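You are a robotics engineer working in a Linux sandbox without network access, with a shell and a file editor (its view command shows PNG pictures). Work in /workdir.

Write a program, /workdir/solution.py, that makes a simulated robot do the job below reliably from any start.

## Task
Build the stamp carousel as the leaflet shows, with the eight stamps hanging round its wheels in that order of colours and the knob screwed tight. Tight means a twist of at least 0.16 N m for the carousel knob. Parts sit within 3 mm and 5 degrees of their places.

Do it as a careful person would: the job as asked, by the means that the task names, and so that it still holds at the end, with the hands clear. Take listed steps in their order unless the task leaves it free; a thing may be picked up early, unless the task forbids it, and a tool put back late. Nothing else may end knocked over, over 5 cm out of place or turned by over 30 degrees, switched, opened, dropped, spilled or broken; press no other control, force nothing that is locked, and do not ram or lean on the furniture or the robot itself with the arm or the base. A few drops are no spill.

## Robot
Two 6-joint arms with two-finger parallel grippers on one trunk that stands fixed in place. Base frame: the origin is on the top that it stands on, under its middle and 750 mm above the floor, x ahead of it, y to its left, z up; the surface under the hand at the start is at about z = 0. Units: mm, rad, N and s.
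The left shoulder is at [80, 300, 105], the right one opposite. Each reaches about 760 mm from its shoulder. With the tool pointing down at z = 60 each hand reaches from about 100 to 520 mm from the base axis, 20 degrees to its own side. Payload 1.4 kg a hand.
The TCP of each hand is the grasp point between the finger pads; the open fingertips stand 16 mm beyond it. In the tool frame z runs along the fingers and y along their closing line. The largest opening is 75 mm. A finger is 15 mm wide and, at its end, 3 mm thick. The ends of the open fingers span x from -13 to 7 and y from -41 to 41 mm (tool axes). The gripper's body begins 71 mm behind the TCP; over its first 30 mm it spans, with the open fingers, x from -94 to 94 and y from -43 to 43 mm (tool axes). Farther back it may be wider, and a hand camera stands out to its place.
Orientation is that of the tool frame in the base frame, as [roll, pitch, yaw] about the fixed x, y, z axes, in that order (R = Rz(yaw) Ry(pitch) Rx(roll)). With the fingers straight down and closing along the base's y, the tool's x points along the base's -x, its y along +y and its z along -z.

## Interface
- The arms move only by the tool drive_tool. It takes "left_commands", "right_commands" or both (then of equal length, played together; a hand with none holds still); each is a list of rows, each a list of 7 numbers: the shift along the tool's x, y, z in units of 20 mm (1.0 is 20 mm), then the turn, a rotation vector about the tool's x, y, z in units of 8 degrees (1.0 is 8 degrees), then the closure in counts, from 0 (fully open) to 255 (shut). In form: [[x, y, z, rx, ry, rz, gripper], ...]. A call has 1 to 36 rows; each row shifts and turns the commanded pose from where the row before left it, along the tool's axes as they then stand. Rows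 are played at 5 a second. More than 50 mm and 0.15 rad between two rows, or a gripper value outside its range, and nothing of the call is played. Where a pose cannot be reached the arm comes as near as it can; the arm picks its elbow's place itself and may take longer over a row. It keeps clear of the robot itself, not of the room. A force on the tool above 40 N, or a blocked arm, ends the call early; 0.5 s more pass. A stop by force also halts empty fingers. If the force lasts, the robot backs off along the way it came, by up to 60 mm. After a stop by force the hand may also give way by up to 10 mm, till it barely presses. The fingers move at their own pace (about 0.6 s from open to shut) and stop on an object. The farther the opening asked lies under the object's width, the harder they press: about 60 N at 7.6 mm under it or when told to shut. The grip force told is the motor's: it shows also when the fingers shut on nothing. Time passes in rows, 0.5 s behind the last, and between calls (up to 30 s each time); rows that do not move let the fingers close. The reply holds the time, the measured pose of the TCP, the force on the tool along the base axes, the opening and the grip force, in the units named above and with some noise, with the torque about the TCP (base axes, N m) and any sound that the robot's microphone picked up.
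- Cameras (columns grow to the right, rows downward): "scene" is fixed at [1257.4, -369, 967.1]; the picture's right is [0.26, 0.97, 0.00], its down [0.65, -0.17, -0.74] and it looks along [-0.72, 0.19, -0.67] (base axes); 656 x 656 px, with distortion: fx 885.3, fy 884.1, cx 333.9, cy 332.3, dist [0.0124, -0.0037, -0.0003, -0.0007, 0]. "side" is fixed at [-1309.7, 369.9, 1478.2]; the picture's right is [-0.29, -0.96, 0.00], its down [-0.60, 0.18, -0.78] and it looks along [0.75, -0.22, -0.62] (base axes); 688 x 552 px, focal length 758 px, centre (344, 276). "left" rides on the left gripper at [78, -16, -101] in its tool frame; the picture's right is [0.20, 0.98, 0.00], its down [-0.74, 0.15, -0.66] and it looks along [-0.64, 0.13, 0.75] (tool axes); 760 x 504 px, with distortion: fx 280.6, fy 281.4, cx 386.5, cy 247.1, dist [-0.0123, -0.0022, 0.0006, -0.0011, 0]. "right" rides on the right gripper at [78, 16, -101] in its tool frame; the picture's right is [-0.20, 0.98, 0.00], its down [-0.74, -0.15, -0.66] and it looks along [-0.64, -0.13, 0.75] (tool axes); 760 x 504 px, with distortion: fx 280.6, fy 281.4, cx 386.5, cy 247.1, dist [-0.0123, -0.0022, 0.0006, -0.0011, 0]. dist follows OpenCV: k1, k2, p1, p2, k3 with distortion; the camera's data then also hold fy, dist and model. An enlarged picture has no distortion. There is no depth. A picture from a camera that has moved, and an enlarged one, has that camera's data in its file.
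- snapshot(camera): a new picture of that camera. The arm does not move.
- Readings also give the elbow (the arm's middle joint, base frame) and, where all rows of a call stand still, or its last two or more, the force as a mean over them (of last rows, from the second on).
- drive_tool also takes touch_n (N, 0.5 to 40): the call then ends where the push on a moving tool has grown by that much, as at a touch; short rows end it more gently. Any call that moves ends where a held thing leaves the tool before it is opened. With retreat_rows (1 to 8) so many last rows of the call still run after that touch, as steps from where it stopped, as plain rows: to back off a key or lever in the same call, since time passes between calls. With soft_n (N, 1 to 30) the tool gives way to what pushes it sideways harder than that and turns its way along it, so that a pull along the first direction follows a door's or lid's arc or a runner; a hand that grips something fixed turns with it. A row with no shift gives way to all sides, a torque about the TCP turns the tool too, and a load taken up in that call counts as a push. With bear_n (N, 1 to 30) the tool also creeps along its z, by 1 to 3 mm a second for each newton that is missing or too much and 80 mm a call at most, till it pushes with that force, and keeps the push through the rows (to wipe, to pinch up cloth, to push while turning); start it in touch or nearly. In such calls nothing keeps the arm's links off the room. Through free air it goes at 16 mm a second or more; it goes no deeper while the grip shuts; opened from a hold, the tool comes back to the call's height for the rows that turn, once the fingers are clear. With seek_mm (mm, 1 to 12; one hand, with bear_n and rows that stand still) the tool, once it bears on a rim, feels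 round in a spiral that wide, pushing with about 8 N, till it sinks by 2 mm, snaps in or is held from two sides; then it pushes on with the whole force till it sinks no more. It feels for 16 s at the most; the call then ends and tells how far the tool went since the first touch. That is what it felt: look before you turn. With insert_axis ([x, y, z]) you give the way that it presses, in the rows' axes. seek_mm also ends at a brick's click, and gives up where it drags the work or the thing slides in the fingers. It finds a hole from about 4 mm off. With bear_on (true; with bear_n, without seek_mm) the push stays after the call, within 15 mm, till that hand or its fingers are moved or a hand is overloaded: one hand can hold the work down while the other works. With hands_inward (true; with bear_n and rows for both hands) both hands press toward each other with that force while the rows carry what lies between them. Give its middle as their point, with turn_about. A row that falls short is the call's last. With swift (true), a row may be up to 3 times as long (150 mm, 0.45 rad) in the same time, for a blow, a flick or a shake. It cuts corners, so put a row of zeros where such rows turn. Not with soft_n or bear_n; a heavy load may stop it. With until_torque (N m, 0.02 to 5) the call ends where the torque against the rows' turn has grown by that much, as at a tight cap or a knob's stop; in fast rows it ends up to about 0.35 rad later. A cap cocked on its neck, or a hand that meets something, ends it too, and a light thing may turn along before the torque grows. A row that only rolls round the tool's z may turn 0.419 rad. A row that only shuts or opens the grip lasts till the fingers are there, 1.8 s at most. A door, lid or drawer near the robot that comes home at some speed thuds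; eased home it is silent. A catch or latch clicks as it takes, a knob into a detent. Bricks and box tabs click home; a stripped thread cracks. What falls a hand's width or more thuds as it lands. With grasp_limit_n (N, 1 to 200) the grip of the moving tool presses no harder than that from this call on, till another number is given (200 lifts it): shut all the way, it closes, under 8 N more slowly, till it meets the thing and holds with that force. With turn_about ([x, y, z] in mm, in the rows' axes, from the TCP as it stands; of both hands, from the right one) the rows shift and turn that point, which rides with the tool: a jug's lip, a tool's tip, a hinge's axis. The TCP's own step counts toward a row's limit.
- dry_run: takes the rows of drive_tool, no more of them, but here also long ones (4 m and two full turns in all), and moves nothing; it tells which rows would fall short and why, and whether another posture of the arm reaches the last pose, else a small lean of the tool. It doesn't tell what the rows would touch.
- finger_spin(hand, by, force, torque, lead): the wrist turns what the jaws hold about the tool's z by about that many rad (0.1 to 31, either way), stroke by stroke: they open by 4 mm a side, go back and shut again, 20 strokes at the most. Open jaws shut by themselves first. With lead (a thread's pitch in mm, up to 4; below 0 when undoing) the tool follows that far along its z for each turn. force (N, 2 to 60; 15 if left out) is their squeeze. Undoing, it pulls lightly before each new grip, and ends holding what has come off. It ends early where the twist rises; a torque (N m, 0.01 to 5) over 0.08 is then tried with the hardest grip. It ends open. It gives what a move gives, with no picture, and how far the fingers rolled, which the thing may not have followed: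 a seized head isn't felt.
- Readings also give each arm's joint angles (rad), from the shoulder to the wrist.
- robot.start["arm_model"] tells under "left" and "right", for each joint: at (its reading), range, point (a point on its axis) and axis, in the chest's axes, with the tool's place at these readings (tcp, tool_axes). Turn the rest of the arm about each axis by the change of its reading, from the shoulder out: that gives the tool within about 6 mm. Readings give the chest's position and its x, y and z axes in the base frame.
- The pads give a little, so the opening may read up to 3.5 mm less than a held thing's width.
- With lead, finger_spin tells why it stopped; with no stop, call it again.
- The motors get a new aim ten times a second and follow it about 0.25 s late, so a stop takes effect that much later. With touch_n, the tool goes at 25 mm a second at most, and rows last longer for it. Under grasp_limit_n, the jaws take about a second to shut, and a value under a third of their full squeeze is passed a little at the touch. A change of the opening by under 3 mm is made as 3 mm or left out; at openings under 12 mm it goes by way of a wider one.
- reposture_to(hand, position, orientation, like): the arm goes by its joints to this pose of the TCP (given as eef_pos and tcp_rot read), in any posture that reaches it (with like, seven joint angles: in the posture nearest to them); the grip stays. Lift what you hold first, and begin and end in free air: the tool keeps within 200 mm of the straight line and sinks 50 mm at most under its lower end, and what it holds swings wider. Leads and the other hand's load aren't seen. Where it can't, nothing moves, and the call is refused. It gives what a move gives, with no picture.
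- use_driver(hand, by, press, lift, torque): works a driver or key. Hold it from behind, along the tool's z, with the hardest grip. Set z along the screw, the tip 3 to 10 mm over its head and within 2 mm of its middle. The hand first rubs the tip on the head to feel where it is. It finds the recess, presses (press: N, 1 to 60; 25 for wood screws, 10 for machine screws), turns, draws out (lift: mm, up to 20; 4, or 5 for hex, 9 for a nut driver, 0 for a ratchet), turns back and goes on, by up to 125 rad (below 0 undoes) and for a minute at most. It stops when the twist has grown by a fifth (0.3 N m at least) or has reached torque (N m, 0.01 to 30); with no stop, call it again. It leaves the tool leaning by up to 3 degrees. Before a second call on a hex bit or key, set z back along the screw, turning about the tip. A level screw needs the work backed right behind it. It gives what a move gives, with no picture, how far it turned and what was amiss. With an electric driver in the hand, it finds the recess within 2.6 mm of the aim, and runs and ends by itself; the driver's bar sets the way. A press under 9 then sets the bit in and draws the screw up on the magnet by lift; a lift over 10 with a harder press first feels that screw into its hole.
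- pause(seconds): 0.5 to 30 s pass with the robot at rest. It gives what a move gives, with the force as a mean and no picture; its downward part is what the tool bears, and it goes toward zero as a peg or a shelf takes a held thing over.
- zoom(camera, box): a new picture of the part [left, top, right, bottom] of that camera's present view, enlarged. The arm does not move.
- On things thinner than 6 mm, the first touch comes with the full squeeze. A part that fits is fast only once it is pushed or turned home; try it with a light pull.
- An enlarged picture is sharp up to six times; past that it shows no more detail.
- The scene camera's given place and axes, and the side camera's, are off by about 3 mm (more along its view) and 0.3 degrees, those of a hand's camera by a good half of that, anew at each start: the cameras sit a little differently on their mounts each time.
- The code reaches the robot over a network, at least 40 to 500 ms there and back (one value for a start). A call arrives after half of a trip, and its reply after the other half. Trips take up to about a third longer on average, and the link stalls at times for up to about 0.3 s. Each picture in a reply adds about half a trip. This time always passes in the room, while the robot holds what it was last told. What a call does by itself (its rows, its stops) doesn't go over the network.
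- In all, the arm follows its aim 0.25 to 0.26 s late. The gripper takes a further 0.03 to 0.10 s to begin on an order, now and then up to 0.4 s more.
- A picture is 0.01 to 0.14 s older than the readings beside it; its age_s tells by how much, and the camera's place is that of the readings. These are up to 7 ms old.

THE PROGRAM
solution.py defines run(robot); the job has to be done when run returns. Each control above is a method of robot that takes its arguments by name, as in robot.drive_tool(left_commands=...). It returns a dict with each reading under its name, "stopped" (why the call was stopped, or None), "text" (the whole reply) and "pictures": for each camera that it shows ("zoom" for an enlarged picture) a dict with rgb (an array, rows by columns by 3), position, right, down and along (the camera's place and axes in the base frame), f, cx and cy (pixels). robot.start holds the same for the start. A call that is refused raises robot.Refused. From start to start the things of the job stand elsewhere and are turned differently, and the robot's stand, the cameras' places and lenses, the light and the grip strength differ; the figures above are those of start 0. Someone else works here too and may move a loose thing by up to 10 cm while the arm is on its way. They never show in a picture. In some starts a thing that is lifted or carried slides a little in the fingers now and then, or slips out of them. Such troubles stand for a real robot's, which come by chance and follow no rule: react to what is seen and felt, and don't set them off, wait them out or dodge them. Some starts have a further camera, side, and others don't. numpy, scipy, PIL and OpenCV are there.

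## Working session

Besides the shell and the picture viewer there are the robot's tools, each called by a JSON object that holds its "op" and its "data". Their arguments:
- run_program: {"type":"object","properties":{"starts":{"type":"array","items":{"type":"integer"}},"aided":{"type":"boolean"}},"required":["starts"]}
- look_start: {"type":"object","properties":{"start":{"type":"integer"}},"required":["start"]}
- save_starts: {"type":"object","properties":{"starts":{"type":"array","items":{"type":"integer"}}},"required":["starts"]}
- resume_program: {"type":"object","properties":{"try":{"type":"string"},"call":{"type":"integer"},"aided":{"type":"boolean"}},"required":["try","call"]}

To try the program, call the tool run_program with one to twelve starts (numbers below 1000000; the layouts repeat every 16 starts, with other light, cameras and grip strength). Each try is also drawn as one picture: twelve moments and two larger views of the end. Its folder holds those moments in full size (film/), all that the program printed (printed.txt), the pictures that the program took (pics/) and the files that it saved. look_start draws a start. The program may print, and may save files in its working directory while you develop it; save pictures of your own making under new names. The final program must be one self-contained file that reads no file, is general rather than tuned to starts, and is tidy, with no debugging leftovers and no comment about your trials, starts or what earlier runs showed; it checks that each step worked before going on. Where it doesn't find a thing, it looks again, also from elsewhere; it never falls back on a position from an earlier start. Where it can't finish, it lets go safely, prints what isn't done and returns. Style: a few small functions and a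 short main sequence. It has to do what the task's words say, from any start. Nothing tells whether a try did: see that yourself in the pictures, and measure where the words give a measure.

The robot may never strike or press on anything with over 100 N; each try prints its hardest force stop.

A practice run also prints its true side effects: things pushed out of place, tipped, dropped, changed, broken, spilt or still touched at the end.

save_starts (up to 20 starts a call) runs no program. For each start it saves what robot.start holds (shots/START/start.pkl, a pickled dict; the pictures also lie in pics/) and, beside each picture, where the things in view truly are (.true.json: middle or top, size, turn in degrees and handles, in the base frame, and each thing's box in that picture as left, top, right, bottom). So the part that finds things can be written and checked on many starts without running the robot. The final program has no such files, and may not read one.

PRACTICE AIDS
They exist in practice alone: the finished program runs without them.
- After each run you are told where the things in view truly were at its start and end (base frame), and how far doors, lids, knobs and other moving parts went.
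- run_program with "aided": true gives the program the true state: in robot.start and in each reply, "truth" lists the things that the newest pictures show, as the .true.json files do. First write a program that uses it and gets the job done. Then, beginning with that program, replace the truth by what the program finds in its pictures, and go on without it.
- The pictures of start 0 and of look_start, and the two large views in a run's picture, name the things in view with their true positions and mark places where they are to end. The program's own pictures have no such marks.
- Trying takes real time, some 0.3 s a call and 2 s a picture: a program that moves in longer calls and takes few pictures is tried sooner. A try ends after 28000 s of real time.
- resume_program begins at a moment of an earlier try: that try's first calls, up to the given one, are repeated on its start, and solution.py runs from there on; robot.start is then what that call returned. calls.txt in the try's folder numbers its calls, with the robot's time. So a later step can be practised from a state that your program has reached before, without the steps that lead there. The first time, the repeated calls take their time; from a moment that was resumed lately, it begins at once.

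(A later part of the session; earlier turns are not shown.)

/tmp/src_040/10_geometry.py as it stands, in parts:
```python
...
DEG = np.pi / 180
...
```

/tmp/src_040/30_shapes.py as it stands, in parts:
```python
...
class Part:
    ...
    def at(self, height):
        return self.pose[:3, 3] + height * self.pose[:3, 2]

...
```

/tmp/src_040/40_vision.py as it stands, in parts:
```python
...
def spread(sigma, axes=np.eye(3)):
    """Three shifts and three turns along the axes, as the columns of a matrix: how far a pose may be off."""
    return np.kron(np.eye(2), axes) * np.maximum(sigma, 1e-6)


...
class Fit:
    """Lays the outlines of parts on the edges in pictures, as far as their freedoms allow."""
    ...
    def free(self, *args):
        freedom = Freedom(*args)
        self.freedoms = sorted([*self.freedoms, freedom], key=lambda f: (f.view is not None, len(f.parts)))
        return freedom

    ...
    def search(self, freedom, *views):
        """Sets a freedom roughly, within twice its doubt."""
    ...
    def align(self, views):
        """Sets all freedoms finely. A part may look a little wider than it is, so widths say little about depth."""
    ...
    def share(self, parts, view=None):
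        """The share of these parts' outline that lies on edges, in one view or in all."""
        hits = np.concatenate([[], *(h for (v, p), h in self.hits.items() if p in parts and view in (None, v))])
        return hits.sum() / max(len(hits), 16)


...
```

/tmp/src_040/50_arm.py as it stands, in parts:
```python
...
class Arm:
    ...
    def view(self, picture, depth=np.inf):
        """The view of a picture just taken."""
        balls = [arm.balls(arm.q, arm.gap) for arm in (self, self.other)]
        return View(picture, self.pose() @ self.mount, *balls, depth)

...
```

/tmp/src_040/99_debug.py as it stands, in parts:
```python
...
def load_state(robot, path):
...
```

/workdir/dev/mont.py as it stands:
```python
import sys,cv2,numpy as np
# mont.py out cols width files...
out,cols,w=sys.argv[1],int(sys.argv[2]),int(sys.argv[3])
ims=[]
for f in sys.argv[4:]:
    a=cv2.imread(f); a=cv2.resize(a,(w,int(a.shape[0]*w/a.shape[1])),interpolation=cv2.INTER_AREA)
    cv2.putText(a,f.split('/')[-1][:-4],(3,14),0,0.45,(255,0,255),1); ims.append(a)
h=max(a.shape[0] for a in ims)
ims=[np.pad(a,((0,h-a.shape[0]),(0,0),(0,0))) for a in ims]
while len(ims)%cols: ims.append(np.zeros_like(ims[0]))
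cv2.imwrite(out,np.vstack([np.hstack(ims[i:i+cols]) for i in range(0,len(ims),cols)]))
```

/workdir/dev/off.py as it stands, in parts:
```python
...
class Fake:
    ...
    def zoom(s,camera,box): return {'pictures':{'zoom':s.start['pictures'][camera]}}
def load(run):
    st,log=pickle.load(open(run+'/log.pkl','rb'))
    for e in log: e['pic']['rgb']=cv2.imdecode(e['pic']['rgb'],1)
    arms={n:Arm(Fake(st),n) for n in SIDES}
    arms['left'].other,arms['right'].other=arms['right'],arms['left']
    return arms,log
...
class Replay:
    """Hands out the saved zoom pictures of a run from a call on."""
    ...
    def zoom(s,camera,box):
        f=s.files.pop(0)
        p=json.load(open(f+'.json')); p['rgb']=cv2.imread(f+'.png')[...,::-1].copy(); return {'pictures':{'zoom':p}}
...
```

View /tmp/m.jpg

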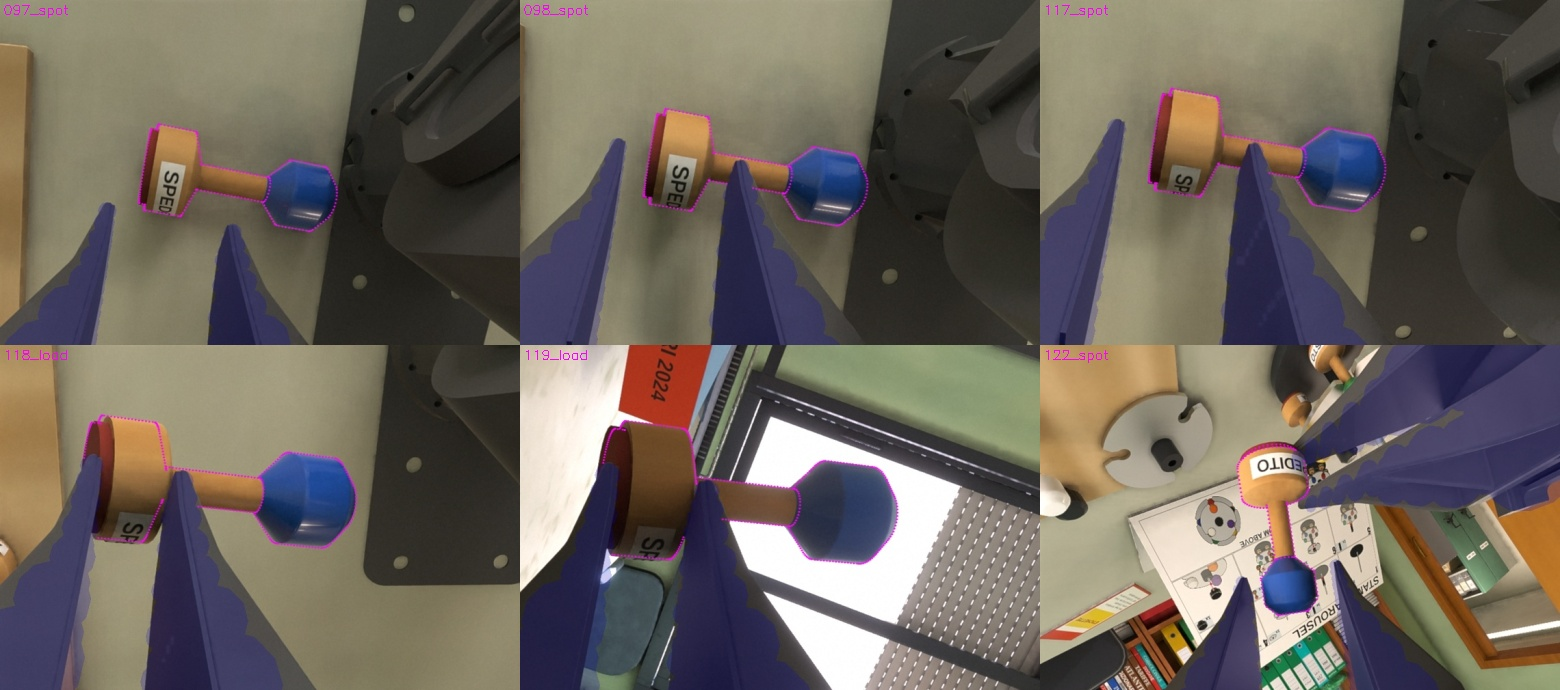

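```bash
cd /workdir; f=runs/040_start44/debug.txt; n=$(grep -n "^plan green" $f | head -1 | cut -d: -f1); tail -n +$n $f | grep -v "crept\|^candidates\|   truth\|CHECK\|^found" | head -44 | cut -c1-260; echo ......; n=$(grep -n "^plan purple" $f | head -1 | cut -d: -f1); tail -n +$n $f | grep -v "crept\|^candidates\|   truth\|CHECK\|^found" | head -34 | cut -c1-230; sed -n 435,443p runs/040_start44/calls.txt
```

```text
plan green 42.3 right (28, 9) 105.0
route right 1 75.95
route right 1 75.95
spot right [0.89 0.42] [ 5.58  0.39 -3.34] in hand [-4.66  4.61 95.77] [1.]
route right 1 69.88
spot right [0.85] [ 0.37  0.51 -0.51] in hand [-4.93 -1.46 45.04] [0.99]
spot right [0.82] [-0.54  0.16 -0.5 ] in hand [-6.53 -2.26 13.59] [0.97]
gripped right 7.8 9 38.8 off [ 0.02  1.04 -0.39]
load right 0.78 [ 0.28  0.74 -0.09] [-0.15 -0.83  0.2 ]
route right 1 69.59
route right 1 70.75
load right 0.79 [ 0.16  0.12 -0.41] [-0.04 -0.19 -0.16]
route left 1 55.03
spot left [0.92] [ 0.29  4.03 -2.47] in hand [ 13.56   1.39 107.37] [0.]
spot left [0.79] [-2.09  0.23  1.23] in hand [11.33 -0.55 61.29] [0. 0.]
spot left [0.81] [ 0.26  0.33 -0.92] in hand [14.17  1.98 29.83] [0.]
gripped left 23.0 24 23.5 off [ 0.34 -2.44  0.4 ]
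route right 1 68.95
load left 0.81 [ 1.1  -0.56  0.51] [-0.01 -0.93  0.15]
route left 3 41.66
SOUND 441 heard: thud
stopped left [-0.84  0.93  0.02 -0.48 -0.3  -0.45] ['time: 684.7', "left joints allow a turn about the tool's z of: [1.745, -2.443]", 'heard: thud', 'stopped in row 30 (left hand): the held thing left the tool; the commanded pose is now the measured one']
TROUBLE the left arm was stopped: the part slipped out of its fingers 441
=== state trouble0 call 441 time 684.7 675.5 real 979
route left 1 49.43
route right 1 87.41
carousel [0 4 0] 1.08
measure left [0.78 0.76 0.   0.  ] [-0.] [ 1.1 -1.  -4.8  1.  -0.1  0. ] [-0.1 -5.7  3.6 -0.7  1.   0.5]
route left 1 81.45
route right 1 87.39
measure right [0.78 0.78 0.   0.  ] [0.62] [-0.9 -4.2 -0.9  0.4  0.8 -0. ] [ 1.1  6.  -4.4  0.8 -0.7 -0.5]
route left 1 64.91
route left 1 70.19
route left 1 70.12
route left 1 59.21
route left 2 47.04
route left 1 47.04
route left 1 58.16
route right 1 69.25
route right 1 76.47
route right 1 76.08
route right 1 50.75
route right 2 43.45
route right 1 43.45
......
plan purple 16.0 left (59, 24) 50.0
route right 1 68.36
route left 1 47.52
route left 1 47.52
spot left [0.72] [-1.67 -0.54 -0.5 ] in hand [ 15.33  -1.33 106.08] []
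route left 1 79.55
spot left [0.65] [0.71 1.8  0.56] in hand [18.55  2.95 55.82] []
spot left [0.75] [ 2.09 -1.06 -1.02] in hand [18.02  3.1  26.22] []
gripped left 23.0 24 23.5 off [-0.21 -0.97 -0.74]
load left 0.76 [ 0.29 -0.06  0.06] [-0.45 -2.62  1.43]
route left 1 46.29
route right 1 68.36
route left 1 36.32
measure left [0.75 0.83 0.73 0.49] [-1.  -2.1  1.4  1.   0.9 -0.2] [2.09] [1.88] [12.  13.6  2.  -0.2 -0.2  0. ] [-10.9 -15.9  -2.1   0.4   1.3  -1. ]
before the slot [32.68 14.17 13.64]
measure left [0.14 0.81 0.69 0.43] [-1.1  0.4 -0.  -0.4 -0.1 -0.1] [-0.32] [-0.09] [ 1.5  1.3 -3.3  0.2 -0.1  0. ] [-12.  -17.2   1.    0.2   1.3  -0.9]
before the slot [28.22  2.58 11.59]
measure left [0.16 0.81 0.47 0.22] [-1.3 -0.5  0.8 -3.9  1.4  1. ] [-7.91] [-0.38] [-1.6 -2.4  1.9  0.   0.1 -0. ] [-10.2 -14.6  -1.3   0.2   1.2  -1. ]
in the slot 0.24 5.85 5.16 [ 3.92  3.29 -0.7 ]
measure left [0.16 0.79 0.42 0.2 ] [-0.6  0.1  0.8 -0.3  1.1  0.4] [-4.74] [-0.24] [ 1.5 -0.2  2.5  0.   0.1 -0. ] [-11.9 -14.5  -3.4   0.2   1.2  -0.9]
TROUBLE the part in the fingers is not to be made out 821
=== state trouble1 call 821 time 1270.7 1237.8 real 1726
route left 2 29.98
route right 1 87.39
carousel [-12  -8   0] 0.77
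measure left [0.74 0.8  0.78 0.36] [-1.1 -4.   0.5  2.8 -0.6 -1.6] [-6.62] [-5.56] [-2.1 -1.4 -6.2  0.9  0.5 -0. ] [ 2.2 -5.   5.3 -0.5  0.7  0.2]
route left 1 81.45
route right 1 87.39
load left 0.82 [-0.04 -0.13 -0.01] [-0.09  0.2   0.34]
route left 2 41.66
measure left [0.76 0.82 0.77 0.75] [-1.6  1.   1.7  0.6  0.3 -0.2] [-0.83] [-1.02] [ 2.4 -0.1  1.7 -0.4 -0.2 -0. ] [-0.8 -5.4 -1.5  0.8  1.4  1.3]
before the slot [50.23  5.5  17.37]
measure left [0.74 0.82 0.75 0.86] [-1.3  0.9 -0.3 -0.5 -0.1 -0.1] [-0.35] [-0.17] [-1.4 -1.   0.  -0.  -0.  -0. ] [ 0.6 -4.3 -1.7  0.8  1.5  1.4]
before the slot [30.75  0.2   7.98]
435 668.0 s drive_tool
436 669.5 s drive_tool
437 671.5 s drive_tool
438 673.0 s drive_tool
439 675.5 s drive_tool
440 675.8 s zoom
441 684.7 s drive_tool
442 686.4 s drive_tool
443 690.4 s drive_tool
```

```bash
cd /workdir; f=runs/040_start44/debug.txt; n=$(grep -n "^plan purple" $f | head -1 | cut -d: -f1); head -n $n $f | grep "^measure\|^plan\|^===\|^carousel" | tail -22 | cut -c1-200; cat src/40_vision.py | sed -n 120,240p; python3 - <<'E'
import glob,re
fs=sorted(glob.glob('/workdir/runs/040_start44/dbg/*'))
print(' '.join(f.split('/')[-1][:-4] for f in fs[185:235]))
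E
```

```text
measure right [0.88 0.76 1.   0.8 ] [ 0.3 -0.1 -0.6  0.  -0.4  0.1] [-0.13] [ 0.2 -0.4  0.8  0.  -0.  -0. ] [-4.1  2.6 -7.1  0.2 -0.1 -0.2]
measure right [0.92 0.79 0.   0.  ] [0.11] [-0.8 -0.7  1.3 -0.2  0.3  0. ] [-4.4  4.7 -7.3  0.6 -0.2 -0.4]
=== state 09 call 617 time 941.6 971.6 real 1323
plan small wheel 13.32 right (17, 24) 25.0
measure right [0.84 0.78 0.89 0.82] [ 0.3 -0.5 -0.4 -0.2 -0.2 -0. ] [-0.12] [-1.3 -2.5  0.7  0.4  0.3  0. ] [-1.5  5.6 -6.6  0.6 -0.1 -0.3]
measure right [0.8  0.77 0.94 0.85] [ 0.1 -0.3 -0.1 -0.2 -0.2 -0.1] [0.1] [0.2 0.3 1.  0.1 0.1 0. ] [-2.3  5.7 -7.1  0.6 -0.  -0.4]
measure right [0.79 0.76 0.94 0.89] [ 0.5 -0.7 -0.1 -0.2 -0.1 -0. ] [-0.04] [ 0.1 -0.   0.5  0.   0.   0. ] [-2.3  6.  -7.5  0.6 -0.  -0.4]
measure right [0.91 0.8  0.   0.  ] [-0.02] [0.32] [-0.1 -0.4 -0.9  0.   0.2  0. ] [-2.3  7.1 -6.4  0.7 -0.2 -0.6]
=== state 10 call 660 time 941.6 1027.9 real 1390
plan orange 15.93 right (59, 24) 50.0
measure right [0.82 0.81 0.67 0.6 ] [-0.14] [-1.4 -1.8  0.8  0.1 -0.4  0.2] [-0.01] [-0.1  2.4  3.4  0.4  0.6  0. ] [-2.8  5.2 -9.1  0.8  0.  -0.7]
measure right [0.82 0.81 0.7  0.63] [-0.08] [ 0.3 -0.1 -0.2 -0.9  0.7  0. ] [-0.26] [ 1.6 -1.3 -0.1  0.  -0.  -0. ] [-4.2  6.1 -8.8  0.7  0.  -0.5]
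measure right [0.81 0.79 0.68 0.61] [0.09] [-0.1 -0.4  0.4  0.1 -0.1 -0. ] [-0.02] [ 0.   0.2 -0.1  0.1 -0.   0. ] [-4.1  5.8 -8.6  0.7  0.  -0.5]
measure right [0.84 0.8  0.   0.  ] [-0.15] [0.09] [-0.1 -0.5  0.4  0.1 -0.1 -0. ] [-4.   6.5 -9.1  0.6 -0.  -0.5]
=== state 11 call 716 time 1091.2 1127.5 real 1518
plan white 17.68 left (59, 24) 50.0
measure left [0.9  0.86 0.82 0.78] [ 0.5 -2.   0.3  0.1  0.5 -0.1] [-0.9] [-0.93] [-1.4  3.4  2.3 -0.3 -0.3 -0. ] [ 0.8 -2.7 -2.   0.7  1.2  1.2]
measure left [0.88 0.87 0.43 0.83] [-0.5  0.4  0.3 -0.  -0.1 -0. ] [0.19] [0.14] [-0.3  0.   0.1  0.   0.1  0. ] [ 1.1 -2.8 -2.2  0.6  1.1  1.1]
measure left [0.85 0.84 0.5  0.68] [-0.4  0.3  0.4 -0.1  0.2  0.1] [-0.77] [0.36] [-0.  -0.1  0.2 -0.1 -0.  -0. ] [ 1.2 -2.8 -2.4  0.7  1.1  0.8]
measure left [0.83 0.84 0.   0.  ] [-0.24] [-0.03] [ 0.5 -0.1  0.2 -0.   0.1 -0. ] [ 0.7 -2.7 -2.7  0.7  1.1  0.8]
=== state 12 call 765 time 1198.1 1164.9 real 1610
plan purple 16.0 left (59, 24) 50.0
        best = np.arange(len(pixels)), merit.argmax(1)
        a, b, c = a[best], b[best], c[best]
        return way[best[1]] + 0.25 * (a - c) / np.minimum(a - 2 * b + c, -1e-6), (merit[best] > 0) * b ** 2 / (b ** 2 + 16)

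    def colour(self, point, radius):
        x, y = self.px(point).clip(0, self.size - 1).astype(int)
        r = max(1, int(radius * self.f / max(self.depth(point), 30)))
        return np.median(self.rgb[max(y - r, 0):y + r + 1, max(x - r, 0):x + r + 1].reshape(-1, 3), axis=0)


def spread(sigma, axes=np.eye(3)):
    """Three shifts and three turns along the axes, as the columns of a matrix: how far a pose may be off."""
    return np.kron(np.eye(2), axes) * np.maximum(sigma, 1e-6)


@dataclass(eq=False)
class Freedom:
    """How some parts may be off together, in all views or in one: about a centre, by the columns of the doubt."""
    parts: list
    centre: np.ndarray
    doubt: np.ndarray
    view: View = None
    x = np.zeros(6)

    def moves(self, part, view):
        return part in self.parts and self.view in (None, view)


class Fit:
    """Lays the outlines of parts on the edges in pictures, as far as their freedoms allow."""

    def __init__(self, parts):
        self.parts, self.freedoms, self.hits = list(parts), [], {}

    def free(self, *args):
        freedom = Freedom(*args)
        self.freedoms = sorted([*self.freedoms, freedom], key=lambda f: (f.view is not None, len(f.parts)))
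        return freedom

    def motion(self, part, view=None, first=0):
        motion = np.eye(4)
        for freedom in self.freedoms[first:]:
            if freedom.moves(part, view):
                motion = twist(freedom.x, freedom.centre) @ motion
        return motion

    def placed(self, part, view=None):
        return part.moved(self.motion(part, view))

    def pivot(self, freedom, view):
        return apply(self.motion(freedom.parts[0], view, self.freedoms.index(freedom)), freedom.centre)

    def outlines(self, view, parts, step_px):
        """For each of the parts, its edges in the view."""
        placed_now = {part: self.placed(part, view) for part in self.parts}
        return [view.outline(placed_now[part], placed_now.values(), step_px) for part in parts]

    def search(self, freedom, *views):
        """Sets a freedom roughly, within twice its doubt."""
        draws = np.random.default_rng(0).uniform(-2, 2, (2500 if np.sum(norm(freedom.doubt, axis=0) > 1e-5) > 1 else 100, 6))
        draws[0] = 0
        for blur, width in ((5, 1), (3, 0.35), (1.5, 0.12)):
            x, scores, count = width * draws @ freedom.doubt.T, 0, 0
            for view in views:
                points, tangents = (np.vstack(e) for e in zip(*self.outlines(view, freedom.parts, 7)))
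                if len(points) >= 10:
                    some = slice(None, None, len(points) // 300 + 1)
                    shifts = x[:, None, :3] + np.cross(x[:, None, 3:], points[some] - self.pivot(freedom, view))
                    scores += len(points) * view.scores(points[some], tangents[some], shifts, blur)
                    count += len(points)
            freedom.x = freedom.x + x[np.argmax(scores / max(count, 1) - 0.002 * width ** 2 * (draws ** 2).sum(1))]

    def equations(self, view, part, points, tangents, reach):
        """For each point: how the freedoms move it across its edge, how a wider part does, its misfit and weight."""
        pixels, normals = view.px(points), view.normals(points, tangents)
        slack = 1 + 0.15 * view.f / norm(points - view.eye(), axis=1).mean()
        G = np.stack([((view.px(points + 0.01 * e) - pixels) * normals).sum(1) * 100 for e in (X, Y, Z)], 1) / slack
        J = [f.moves(part, view) * np.c_[G, np.cross(points - self.pivot(f, view), G)] @ f.doubt for f in self.freedoms]
        pose = self.placed(part, view).pose
        outward = unit(apply(inv(pose), points) * [1, 1, 0] + 1e-9) @ pose[:3, :3].T
        way, weight = view.edges(pixels, normals, reach * slack)
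        return np.hstack(J), 0.15 * (G * outward).sum(1, keepdims=True), way / slack, weight

    def align(self, views):
        """Sets all freedoms finely. A part may look a little wider than it is, so widths say little about depth."""
        for reach in (5, 3, 2, 2):
            blocks = {(view, part): self.equations(view, part, *edges, reach) for view in views
                      for part, edges in zip(self.parts, self.outlines(view, self.parts, 4)) if len(edges[0]) > 3}
            if not blocks:
                return
            J, wider, way, weight = zip(*blocks.values())
            J, way, weight = np.c_[np.vstack(J), block_diag(*wider)], np.concatenate(way), np.concatenate(weight)
            x = np.r_[np.ravel([np.linalg.solve(f.doubt, f.x) for f in self.freedoms]), np.zeros(len(blocks))]
            step = 0 * x
            for scale in np.maximum(reach / np.array([1.5, 2, 3, 3]), 1.2):
                w = TRUST * weight / (1 + ((way - J @ step) / scale) ** 2) ** 2
                step = np.linalg.solve(J.T @ (J * w[:, None]) + np.eye(len(x)), J.T @ (w * way) - x)
            for i, freedom in enumerate(self.freedoms):
                freedom.x = freedom.x + freedom.doubt @ step[6 * i:6 * i + 6]
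        hits = (abs(way - J @ step) < 1) & (weight > 0.2)
        self.hits = dict(zip(blocks, np.split(hits, np.cumsum([len(w) for w in wider]))))

    def share(self, parts, view=None):
        """The share of these parts' outline that lies on edges, in one view or in all."""
        hits = np.concatenate([[], *(h for (v, p), h in self.hits.items() if p in parts and view in (None, v))])
        return hits.sum() / max(len(hits), 16)


def fit(view, part, doubt, centre=None):
    """The part moved onto its outline in the view, with the share of the outline that fits as its score."""
    fitting = Fit([part])
    fitting.search(fitting.free([part], part.middle() if centre is None else centre, doubt), view)
    fitting.align([view])
    found = fitting.placed(part)
    found.score = fitting.share([part])
    return found
186_measure 187_spot 188_spot 189_spot 190_load 191_measure 192_measure 193_measure 194_measure 195_measure 196_measure 197_measure 198_measure 199_measure 200_measure 201_load 202_measure 203_measure 204_measure 205_measure 206_measure 207_measure 208_measure 209_measure 210_spot 211_spot 212_spot 213_load 214_measure 215_measure 216_measure 217_measure 218_measure 219_measure 220_measure 221_measure 222_measure 223_measure 224_measure 225_measure 226_measure 227_measure 228_measure 229_measure 230_measure 231_measure 232_measure 233_measure 234_measure 235_measure
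```

```bash
cd /workdir; d=runs/040_start44/dbg; python3 dev/mont.py /tmp/m.jpg 3 560 $d/191_measure.jpg $d/193_measure.jpg $d/195_measure.jpg $d/192_measure.jpg $d/194_measure.jpg $d/196_measure.jpg;  f=runs/040_start44/debug.txt; n=$(grep -n "^plan purple" $f | head -1 | cut -d: -f1); tail -n +$n $f | grep "truth\|crept" | head -14 | cut -c1-330; sed -n 1,119p src/40_vision.py
```

```text
  crept 2 2 [ 0.21 -0.41 -0.24]
  crept 5 5 [-0.19  0.28  0.19]
  crept 1 3 [-0.52  0.51  0.13]
   truth carousel[335, 8, 91]t0y-80 spacer[335, 9, 123]t0y164 large[336, 9, 84]t0y-84 urgent[324, -43, 65]t0y-46 shipped[380, -18, 65]t1y-87 checked[374, 44, 65]t0y-82 draft[314, 56, 65]t1y148 void[282, 3, 65]t0y-118 spacer[335, 8, 46]t0y-113 small[335, 9, 161]t0y59 filed[302, -10, 142]t0y-95 received[368, -11, 142]t0y-65 export
  crept 2 4 [-0.32 -0.27 -0.39]
   truth carousel[335, 8, 91]t0y-80 spacer[335, 9, 123]t0y164 large[336, 9, 84]t0y-84 urgent[324, -43, 65]t0y-46 shipped[380, -18, 65]t1y-87 checked[374, 44, 65]t0y-82 draft[314, 56, 65]t1y148 void[282, 3, 65]t0y-118 spacer[335, 8, 46]t0y-113 small[335, 9, 161]t0y59 filed[302, -10, 142]t0y-95 received[368, -11, 142]t0y-65 export
  crept 2 4 [-0.31 -0.26  0.61]
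  crept 2 2 [ 0.55 -0.08 -0.58]
  crept 3 6 [ 0.2  -0.55  0.58]
   truth carousel[335, 8, 91]t0y-80 spacer[335, 9, 123]t0y163 large[336, 9, 84]t0y-85 urgent[324, -43, 65]t0y-46 shipped[380, -18, 65]t1y-87 checked[374, 43, 65]t0y-82 draft[314, 57, 65]t1y147 void[282, 3, 65]t1y-118 spacer[335, 8, 46]t0y-113 small[335, 8, 161]t0y51 filed[299, -6, 142]t0y-103 received[365, -16, 142]t0y-73 export
  crept 2 4 [-0.46  0.54  0.15]
   truth carousel[335, 8, 91]t0y-80 spacer[335, 9, 123]t0y163 large[336, 9, 84]t0y-85 urgent[323, -43, 65]t0y-46 shipped[380, -18, 65]t1y-87 checked[375, 43, 65]t0y-82 draft[314, 57, 65]t1y147 void[282, 4, 65]t0y-118 spacer[335, 8, 46]t0y-113 small[335, 8, 161]t0y46 filed[298, -3, 142]t0y-108 received[363, -19, 142]t0y-78 export
   truth carousel[335, 8, 91]t0y-80 spacer[335, 9, 123]t0y163 large[336, 9, 84]t0y-85 urgent[323, -43, 65]t0y-47 shipped[380, -18, 65]t1y-87 checked[375, 43, 65]t0y-82 draft[314, 57, 65]t1y147 void[282, 4, 65]t0y-119 spacer[335, 8, 46]t0y-113 small[335, 8, 161]t0y46 filed[298, -2, 142]t0y-108 received[363, -19, 142]t0y-78
   truth carousel[335, 8, 91]t0y-80 spacer[335, 9, 123]t0y163 large[336, 9, 84]t0y-85 urgent[323, -43, 65]t0y-47 shipped[380, -18, 65]t1y-87 checked[375, 43, 65]t0y-82 draft[314, 57, 65]t1y147 void[282, 4, 65]t0y-119 spacer[335, 8, 46]t0y-113 small[335, 8, 161]t0y46 filed[298, -2, 142]t0y-108 received[363, -19, 142]t0y-78 export
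# ---------------------------------------------------------------- pictures

TRUST = 0.3         # neighbouring edge points err alike, so each counts for less than one


def camera_pose(picture):
    return frame(rot(rotvec(np.array([picture["right"], picture["down"], picture["along"]]).T)), picture["position"])


class View:
    """A picture with its camera. It is masked where the hand shows, and the other arm if that is nearer than depth."""

    def __init__(self, picture, pose, own_balls, other_balls, depth):
        self.rgb, self.pose = picture["rgb"], pose
        self.f, self.centre = picture["f"], np.array([picture["cx"], picture["cy"]])
        self.size = np.array(self.rgb.shape[1::-1])
        self.image = np.sqrt(self.rgb.astype(np.float32) + 6) * 16
        self.fields, self.tones = {}, []
        balls = np.vstack([own_balls, other_balls[self.depth(other_balls[:, :3]) < depth]])
        self.mask = ~self.silhouette([[*ball[:3], *unit(ball[:3] - self.eye()), ball[3], 0] for ball in balls], 0.7)

    def silhouette(self, cylinders, margin=0):
        image = np.zeros(self.rgb.shape[:2], np.uint8)
        circle = np.array([level(a) for a in np.arange(12) * np.pi / 6])
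        for *values, radius, half in cylinders:
            centre, axis = np.reshape(values, (2, 3))
            across = unit(np.cross(axis, self.pose[:3, 1] + 0.01))
            rim = centre + (radius + margin) * circle @ [across, np.cross(axis, across), axis]
            ends = np.vstack([rim - (half + margin) * axis, rim + (half + margin) * axis])
            if self.depth(ends).min() > 15:
                cv2.fillConvexPoly(image, cv2.convexHull(self.px(ends).astype(np.int32)), 1)
        return image > 0

    def cover(self, cylinders):
        """Leaves what these cylinders hide out of all further searches."""
        self.mask, self.fields = self.mask & ~self.silhouette(cylinders, 1), {}

    def tone(self, shape):
        """For each pixel, from 0 to 1: whether it is wooden (for a stamp) or black (for the other parts)."""
        if not self.tones:
            smooth = cv2.blur(self.rgb, (3, 3)).astype(np.float32) + 4
            red, green, blue = np.moveaxis(smooth, 2, 0)
            grey = smooth.max(2)
            around = cv2.dilate(cv2.resize(grey, None, fx=1 / 12, fy=1 / 12, interpolation=cv2.INTER_AREA), np.ones((15, 15)))
            around = cv2.resize(cv2.blur(around, (5, 5)), tuple(self.size))
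            wooden = 5 * np.minimum(red - blue, 4 * (red - green)) / red - 0.4
            black = 2.8 - 4 * (2 * grey - smooth.min(2)) / around
            self.tones = [tone.clip(0, 1).astype(np.float16) for tone in (black, wooden)]
        return self.tones[shape is STAMP]

    def tone_at(self, shape, points):
        x, y = np.moveaxis(self.px(points).clip(0, self.size - 1).astype(int), -1, 0)
        return self.tone(shape)[y, x].astype(np.float32)

    def eye(self):
        return self.pose[:3, 3]

    def depth(self, points):
        return (points - self.eye()) @ self.pose[:3, 2]

    def px(self, points):
        local = (np.asarray(points, float) - self.eye()) @ self.pose[:3, :3]
        return self.f * local[..., :2] / np.maximum(local[..., 2:], 1) + self.centre

    def sees(self, points):
        u = self.px(points)
        inside = ((u > 3) & (u < self.size - 4)).all(-1)
        u = np.where(inside[..., None], u, 0).astype(int)
        return inside & self.mask[u[..., 1], u[..., 0]]

    def normals(self, points, tangents):
        t = unit(self.px(points + 0.01 * tangents) - self.px(points) + 1e-12)
        return np.c_[t[:, 1], -t[:, 0]]

    def field(self, blur):
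        """The edges as pairs of bytes: vectors of a strength up to 100, at twice their normal's angle."""
        if blur not in self.fields:
            smooth = cv2.GaussianBlur(self.image, (0, 0), 1.0)
            gx, gy = cv2.Sobel(smooth, -1, 1, 0) / 8, cv2.Sobel(smooth, -1, 0, 1) / 8
            xx, yy, xy = ((a * b).sum(2) for a, b in ((gx, gx), (gy, gy), (gx, gy)))
            z = np.dstack([xx - yy, 2 * xy]) * (self.mask / (xx + yy + 20))[..., None]
            z = cv2.GaussianBlur(z, (0, 0), blur) * max(1, blur / 1.5)
            z[[0, -1]] = z[:, [0, -1]] = 0
            self.fields[blur] = np.rint(100 * z).clip(-127, 127).astype(np.int8).view(np.int16).ravel()
        return self.fields[blur]

    def scores(self, points, tangents, shifts, blur):
        """How well a contour fits the edges, for each of many small shifts (of all its points, or of each)."""
        n = self.normals(points, tangents)
        K = (np.array([[self.f, 0, self.centre[0] + 0.5], [0, self.f, self.centre[1] + 0.5], [0, 0, 1]])
             @ self.pose[:3, :3].T).astype(np.float32)
        here, there = (points - self.eye()).astype(np.float32) @ K.T, shifts.astype(np.float32) @ K.T
        x, y, depth = (here[:, i] + there[..., i] for i in range(3))
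        x, y = (np.clip(u / np.maximum(depth, 1), 0, size - 1).astype(np.int32) for u, size in zip((x, y), self.size))
        wanted = np.c_[n[:, 0] ** 2 - n[:, 1] ** 2, 2 * n[:, 0] * n[:, 1]].astype(np.float32).ravel()
        return self.field(blur).take(y * int(self.size[0]) + x).view(np.int8) @ wanted / (100 * len(n))

    def outline(self, part, others, step_px):
        """The part's edges that neither itself, the others nor the robot hide."""
        eye = apply(inv(part.pose), self.eye())
        points, tangents = part.shape.contour(eye, step_px * norm(eye) / self.f)
        points, tangents = apply(part.pose, points), tangents @ part.pose[:3, :3].T
        seen = self.sees(points)
        for other in others:
            if other is not part and seen.any():
                seen[seen] = ~other.hides(points[seen], self.eye())
        return points[seen], tangents[seen]

    def edges(self, pixels, normals, reach):
        """For each pixel, the way along its normal to the likeliest edge, and that edge's weight."""
        way = np.arange(-reach - 3, reach + 3.01, 0.5)
        rows = []
        for aside in (-1.5, 0, 1.5):
            u = (pixels + aside * normals[:, ::-1] * [-1, 1])[:, None] + normals[:, None] * way[:, None]
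            rows.append(cv2.remap(self.image, u.astype(np.float32), None, cv2.INTER_LINEAR, borderMode=cv2.BORDER_REPLICATE))
        slope = 2 * norm(gaussian_filter1d(sum(rows) / 3, 1.6, axis=1, order=1), axis=2)
        askew = norm(gaussian_filter1d(rows[2] - rows[0], 1.6, axis=1), axis=2)[:, 6:-6] / 2
        a, b, c, way = slope[:, 5:-7], slope[:, 6:-6], slope[:, 7:-5], way[6:-6]
        merit = np.sqrt(b) * np.exp(-0.7 * (way / reach) ** 2) * ((b >= a) & (b >= c) & (b > 1.5) & (b > askew))
```

View /tmp/m.jpg

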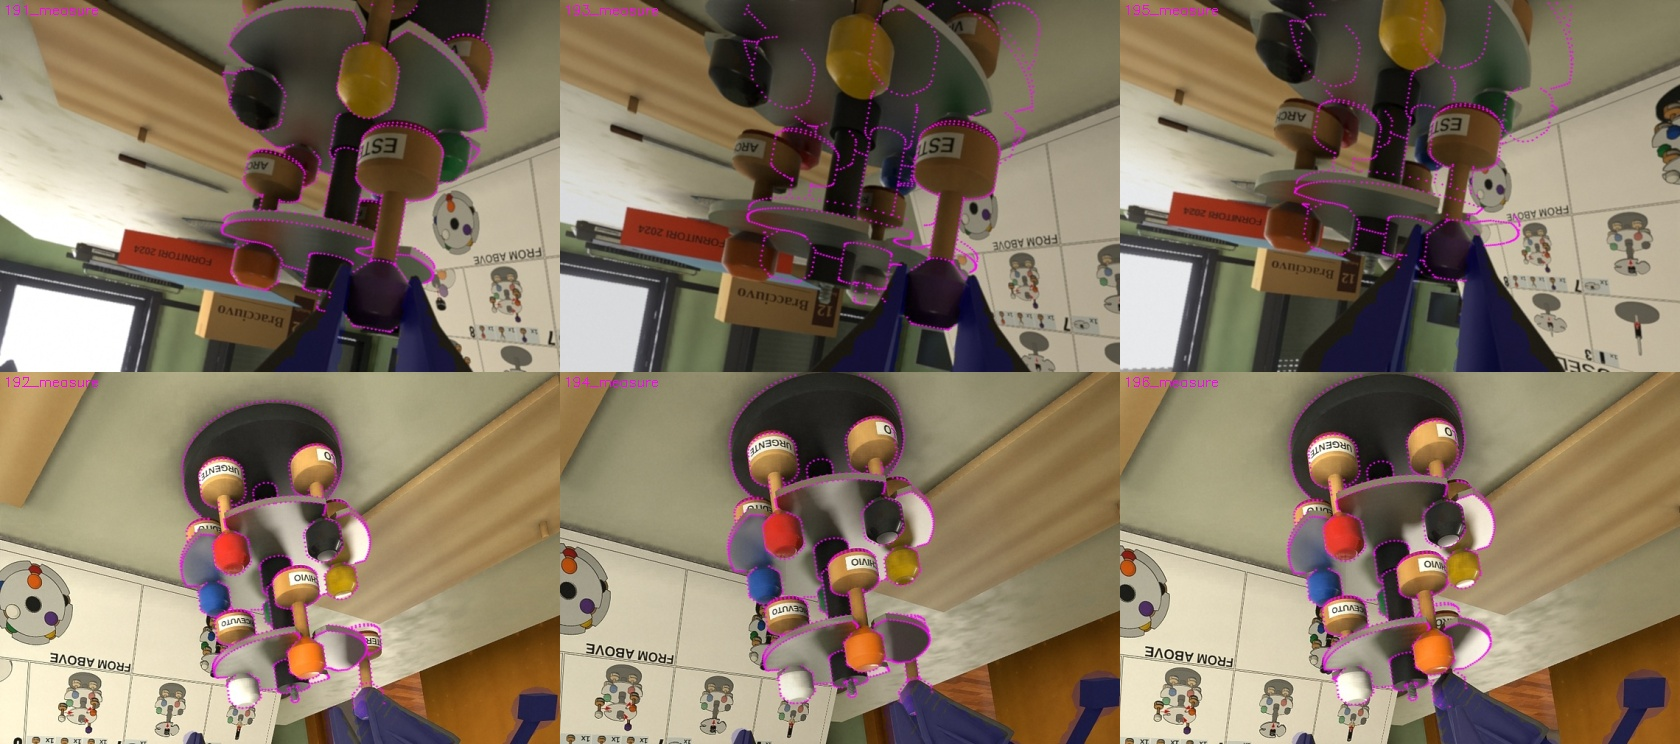

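```bash
cd /workdir/dev; sed -n 790,812p ../runs/040_start44/calls.txt | tr '\n' ';'; echo; cat > q5.py <<'E'
from off import *
run='../runs/040_start44'
r=Replay(run,780)
zs=[int(l.split()[0]) for l in open(run+'/calls.txt') if l.strip().endswith('zoom') and int(l.split()[0])>=780]
for z,f in list(zip(zs,r.files))[:9]:
    p=json.load(open(f+'.json')); print(z,f.split('/')[-1],{k:v for k,v in p.items() if k in('position','along','age_s','f','camera','time')})
print(p.keys())
E
python3 q5.py
```

```text
790 1237.8 s drive_tool;791 1240.6 s drive_tool;792 1240.9 s zoom;793 1241.2 s zoom;794 1243.7 s drive_tool;795 1244.6 s drive_tool;796 1245.5 s drive_tool;797 1246.5 s drive_tool;798 1246.7 s zoom;799 1247.1 s zoom;800 1249.5 s drive_tool;801 1250.4 s drive_tool;802 1251.3 s drive_tool;803 1252.3 s drive_tool;804 1253.2 s drive_tool;805 1254.1 s drive_tool;806 1255.1 s drive_tool;807 1256.0 s drive_tool;808 1256.9 s drive_tool;809 1257.8 s drive_tool;810 1258.8 s drive_tool;811 1259.7 s drive_tool;812 1259.9 s zoom;
780 834_zoom {'position': [210.9, -89.0, 79.4], 'along': [0.4486, -0.8878, -0.1021], 'f': 445.2, 'age_s': 0.037}
788 842_zoom {'position': [205.3, -59.2, 170.7], 'along': [0.4417, -0.8916, -0.0995], 'f': 474.9, 'age_s': 0.036}
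792 847_zoom {'position': [262.4, 210.1, 194.3], 'along': [0.5681, -0.8116, -0.136], 'f': 493.4, 'age_s': 0.049}
793 848_zoom {'position': [74.7, -259.5, 291.4], 'along': [0.7473, 0.6628, -0.0478], 'f': 714.6, 'age_s': 0.027}
798 853_zoom {'position': [270.6, 204.7, 183.7], 'along': [0.6035, -0.7911, -0.1003], 'f': 492.1, 'age_s': 0.037}
799 854_zoom {'position': [74.6, -259.5, 291.4], 'along': [0.7468, 0.6633, -0.0478], 'f': 776.4, 'age_s': 0.049}
812 867_zoom {'position': [270.2, 173.5, 184.8], 'along': [0.6054, -0.7832, -0.1419], 'f': 418.6, 'age_s': 0.028}
813 868_zoom {'position': [74.6, -259.5, 291.3], 'along': [0.746, 0.6643, -0.0476], 'f': 780.4, 'age_s': 0.04}
818 873_zoom {'position': [293.2, 183.0, 189.8], 'along': [0.4592, -0.8759, -0.1484], 'f': 460.6, 'age_s': 0.043}
dict_keys(['position', 'right', 'down', 'along', 'f', 'cx', 'cy', 'age_s'])
```

```bash
cd /workdir/dev; cat > q6.py <<'E'
from off import *
run='../runs/040_start44'
for call in (792,798,812):
    r=Replay(run,call); c=load_state(r,run+'/state_12.pkl'); a=c.arms[0]; a.gap=23
    pic=a.zoom([0,0,1,1]); v=a.view(pic,0)
    print(call,pic['f'],pic['cx'],pic['cy'],(a.q/DEG).round(1), (a.perch/DEG).round())
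    f=Fit(c.built); fr=f.free(c.built,c.built[0].at(150),spread([7,7,4,.012,.012,.02])); f.search(fr,v); f.align([v]); print('  ',f.share(c.built),fr.x[:3],fr.x[3:]/DEG)
E
python3 q6.py; grep -h "^measure" ../runs/040_*/debug.txt ../runs/036_*/debug.txt | python3 -c "
import sys,re,numpy as np
big=[]
for l in sys.stdin:
    g=[np.array(x.split(),float) for x in re.findall(r'\[([^\]]*)\]',l)]
    six=[x for x in g[1:] if len(x)==6]
    big.append((np.linalg.norm(six[-2][:3]),g[0][0],g[0][1],l.strip()))
print(len(big))
for b in sorted(big,key=lambda b:-b[0])[:8]: print(b[3][:200])
print()
for b in sorted(big,key=lambda b:b[1])[:8]: print(b[3][:200])
print()
for b in sorted(big,key=lambda b:b[2])[:5]: print(b[3][:200])
"
```

```text
792 493.4 515.6 447.5 [-25.1  -8.1 107.7  46.5  27.7  25.8] [-46. -42. 102.  84.   0.   0.]
   0.658158614402917 [11.94 13.73  2.23] [-0.23 -0.22  1.93]
798 492.1 512.1 446.2 [-24.9  -7.9 110.   40.8  26.7  23.8] [-46. -42. 102.  84.   0.   0.]
   0.6792452830188679 [0.05 2.5  2.07] [-0.29 -0.28 -0.43]
812 418.6 444.6 380.9 [-31.6  -4.1 106.7  40.1  20.4  19.7] [-46. -42. 102.  84.   0.   0.]
   0.5303687635574837 [-1.76  0.4   2.97] [-0.42 -0.19 -1.23]
557
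measure left [0.75 0.83 0.73 0.49] [-1.  -2.1  1.4  1.   0.9 -0.2] [2.09] [1.88] [12.  13.6  2.  -0.2 -0.2  0. ] [-10.9 -15.9  -2.1   0.4   1.3  -1. ]
measure left [0.49 0.79 0.   0.  ] [-3.79] [  4.2  11.2 -10.2   1.4  -0.5  -0. ] [ -1.6 -11.6   9.5  -1.    0.8   0.3]
measure left [0.74 0.81 0.   0.  ] [-0.16] [ -0.4  10.7 -11.    2.2  -0.4   0. ] [ -0.6 -10.7   8.1  -2.    1.    0.4]
measure right [0.8  0.76 0.   0.  ] [0.33] [ -0.8 -10.7  -3.1   0.3   0.6  -0. ] [ 1.3 11.8 -5.7  2.1 -1.  -0.2]
measure right [0.79 0.85 0.87 0.6 ] [-1.7 -1.6  0.6  0.3 -0.5  0.2] [-0.25] [ 2.6 -1.9  8.9  0.6 -0.3 -0. ] [-2.6  2.5 -5.6 -0.6  0.1  0.3]
measure left [0.7  0.77 0.   0.  ] [-1.11] [-0.56] [-0.9  7.9 -5.1  1.3  0.2 -0. ] [ 2.7 -7.   4.9 -0.9  0.6  0.7]
measure right [0.74 0.68 0.   0.  ] [0.59] [0.67] [ 2.7 -6.9  4.6 -0.7  0.5  0. ] [-2.6  6.9 -4.4  0.9 -0.5 -0.5]
measure right [0.77 0.66 0.   0.  ] [0.62] [0.62] [ 3.8 -7.4 -0.2  0.5  0.8  0. ] [-2.6  5.8 -5.8  1.  -0.3 -0.6]

measure left [0.14 0.81 0.69 0.43] [-1.1  0.4 -0.  -0.4 -0.1 -0.1] [-0.32] [-0.09] [ 1.5  1.3 -3.3  0.2 -0.1  0. ] [-12.  -17.2   1.    0.2   1.3  -0.9]
measure left [0.16 0.81 0.47 0.22] [-1.3 -0.5  0.8 -3.9  1.4  1. ] [-7.91] [-0.38] [-1.6 -2.4  1.9  0.   0.1 -0. ] [-10.2 -14.6  -1.3   0.2   1.2  -1. ]
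measure left [0.16 0.79 0.42 0.2 ] [-0.6  0.1  0.8 -0.3  1.1  0.4] [-4.74] [-0.24] [ 1.5 -0.2  2.5  0.   0.1 -0. ] [-11.9 -14.5  -3.4   0.2   1.2  -0.9]
measure left [0.49 0.79 0.   0.  ] [-3.79] [  4.2  11.2 -10.2   1.4  -0.5  -0. ] [ -1.6 -11.6   9.5  -1.    0.8   0.3]
measure left [0.56 0.91 0.86 0.92] [-1.  -0.6  0.4  0.1 -0.1  0.1] [-0.4  0.1 -0.  -0.1  0.  -0. ] [ 4.9 -2.8 -4.1  0.5  0.9  0.4]
measure right [0.64 0.67 0.   0.  ] [-0.14] [0.07] [-0.2  0.2  0.1  0.  -0.1 -0. ] [-2.2  8.2 -6.1  0.4 -0.1 -0.4]
measure right [0.67 0.68 0.   0.  ] [-0.12] [-0.13] [ 0.6 -0.7  0.2  0.  -0.  -0. ] [-2.1  8.5 -5.5  0.6 -0.3 -0.6]
measure right [0.67 0.8  0.78 0.86] [-0.1  0.2  0.7 -0.2 -0.5  0.1] [-0.6] [ 1.4 -1.   0.7  0.  -0.   0. ] [ 0.2  1.3 -5.5 -0.6  0.5  0.2]

measure right [0.81 0.   0.   0.  ] [-1.03] [-0.9 -1.2  0.3 -0.3 -0.4 -0. ] [0. 0. 0. 0. 0. 0.]
measure right [0.72 0.58 0.86 0.4 ] [-2.4  0.9 -2.3  0.3 -0.5 -0.1] [0.22] [-0.4  1.1  2.5  0.5  0.2  0. ] [ 0.6  1.6 -4.6 -0.6  0.7  0.1]
measure right [0.77 0.66 0.   0.  ] [0.62] [0.62] [ 3.8 -7.4 -0.2  0.5  0.8  0. ] [-2.6  5.8 -5.8  1.  -0.3 -0.6]
measure right [0.76 0.66 0.   0.  ] [-0.29] [-0.39] [ 0.9 -0.9 -0.2 -0.1  0.1 -0. ] [-1.8  9.2 -5.9  0.6 -0.3 -0.5]
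measure right [0.77 0.67 0.92 0.71] [ 0.4 -0.2 -0.1 -0.5  0.   0.1] [0.06] [0.04] [-0.8  1.2  0.6 -0.  -0.1  0. ] [-1.4  6.2 -6.8  0.6 -0.1 -0.7]
```

```bash
cd /workdir; for s in 44 22; do f=runs/040_start$s/debug.txt; echo "#### $s"; n=$(grep -n "^plan knob" $f | head -1 | cut -d: -f1); tail -n +$n $f | grep -v "crept\|^candidates\|   truth\|CHECK\|^found\|^measure\|^route\|  twist" | head -70 | cut -c1-420; done
```

```text
#### 44
plan knob 21.05 right (16, 28) 30.0
spot right [0.97 0.49] [ 4.07  0.94 -5.16] in hand [ 0.52 -0.95 94.95] []
spot right [0.89] [ 1.51  1.45 -0.48] in hand [ 1.59  1.13 45.24] []
spot right [0.93] [ 0.59 -0.26 -0.4 ] in hand [ 1.82 -0.29 11.16] []
gripped right 27.0 28 24.4 off [ 1.49 -0.17 -0.69]
load right 0.9 [ 0.24  0.59 -0.11] [-0.01  0.71 -0.07]
over the thread [-1.86  4.31 19.96] [-0.19  1.37] [-1.4, -0.8, -1.2]
over the thread [-1.23 -0.36  3.37] [1.46 4.74] [0.3, 1.3, 0.3]
over the thread [ 0.57 -0.4   2.3 ] [0.28 1.3 ] [-0.1, 0.2, -0.2]
over the thread [ 1.93 -0.84 -0.08] [-0.19 -0.19] [0.9, 0.6, 2.1]
over the thread [ 1.58 -1.26  0.01] [-1.08 -0.61] [1.6, 0.7, 2.9]
over the thread [-0.6  -0.1  -3.07] [0.54 0.45] [-1.1, -1.5, 0.4]
=== state 14 call 924 time 1323.9 1397.0 real 1931
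stroke right 30.0 13
knob height 0 177.85 25 0
knob height 3 178.05 25 0
knob height 6 177.03 25 0
knob height 9 175.64 25 0
stopped right [-0.59  1.32  2.16  0.2   0.5   1.03] ['time: 1695.7', "right hand out of reach, approached as far as the arm can: row 1 (row 1: the arm can't take that pose from this posture; short by 0.0 mm and 0.07 rad)", "right joints allow a turn about the tool's z of: [0.873, -3.316]"]
stopped right [ 0.47  2.86 -9.96  6.82 -0.29 -0.1 ] ['time: 1703.1', "right joints allow a turn about the tool's z of: [3.316, -0.873]"]
TROUBLE the right arm was stopped: it fell short 1155
=== state trouble2 call 1155 time 1323.9 1709.8 real 2669
carousel [0 8 0] 0.81
stroke right 30.0 13
knob height 0 174.58 25 0
knob height 3 174.52 25 0
knob height 6 173.7 25 0
knob height 9 173.01 25 1
knob height 10 172.49 25 2
#### 22
plan knob 45.33 right (2.5, 15.6) -140.0
spot right [0.92 0.73] [ 1.38 -0.93 -0.24] in hand [  6.36  -0.53 102.35] []
spot right [0.94] [ 0.04  0.74 -0.3 ] in hand [ 9.62  1.16 51.79] []
spot right [0.96] [ 0.13  2.46 -0.15] in hand [ 9.    2.6  18.45] []
gripped right 14.0 15.6 23.2 off [0.64 0.06 0.6 ]
load right 0.97 [-0.14  0.96 -0.46] [-0.    0.66 -0.36]
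load right 0.91 [ 0.11  0.02 -0.21] [ 0.06  0.2  -0.14]
spot left [0.92] [ 2.14  1.1  -4.25] in hand [-3.83  2.25 97.57] [0.26 0.26]
spot left [0.82] [-1.39 -0.1   0.6 ] in hand [ 5.17 -2.56 41.1 ] [0.23 0.32]
spot left [0.85] [0.19 0.72 0.64] in hand [ 3.41 -2.78 10.02] [0.19 0.23]
gripped left 27.0 28 23.1 off [ 0.45 -0.58 -0.5 ]
load left 0.95 [-0.62 -0.75  0.15] [ 0.2  -0.27 -0.2 ]
over the thread [-1.24  1.17 23.84] [-0.35  0.78] [0.8, -0.5, 0.5]
over the thread [ 0.09 -0.55  4.72] [ 0.99 -0.92] [0.2, -0.8, 0.8]
over the thread [0.03 1.04 1.74] [ 0.54 -0.96] [0.6, -0.9, -0.1]
over the thread [-0.72 -0.17 -1.02] [-0.83  0.04] [-0.7, 1.5, 3.9]
over the thread [-0.24 -0.17 -3.1 ] [-0.37  0.12] [-1.9, 1.7, -0.5]
=== state 14 call 746 time 952.4 913.6 real 1400
stroke right 25.0 13
knob height 0 178.7 25 0
knob height 3 177.98 25 0
stopped right [-0.91  1.25  0.16  0.07  1.87  1.03] ['time: 1073.3', "right hand out of reach, approached as far as the arm can: row 1 (row 1: the arm can't take that pose from this posture; short by 0.0 mm and 0.052 rad)", "right joints allow a turn about the tool's z of: [1.047, -3.142]"]
knob height 6 176.85 25 0
knob height 9 175.42 25 0
stopped right [ 0.77  1.93 -2.23  2.13  2.47  2.06] ['time: 1213.6', "right hand out of reach, approached as far as the arm can: row 1 (row 1: the arm can't take that pose from this posture; short by 0.0 mm and 0.052 rad)", "right joints allow a turn about the tool's z of: [1.047, -3.142]"]
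knob height 12 174.96 25 0
knob height 15 174.03 25 0
knob height 18 172.96 25 0
knob height 19 172.31 25 1
knob height 20 172.97 25 2
```

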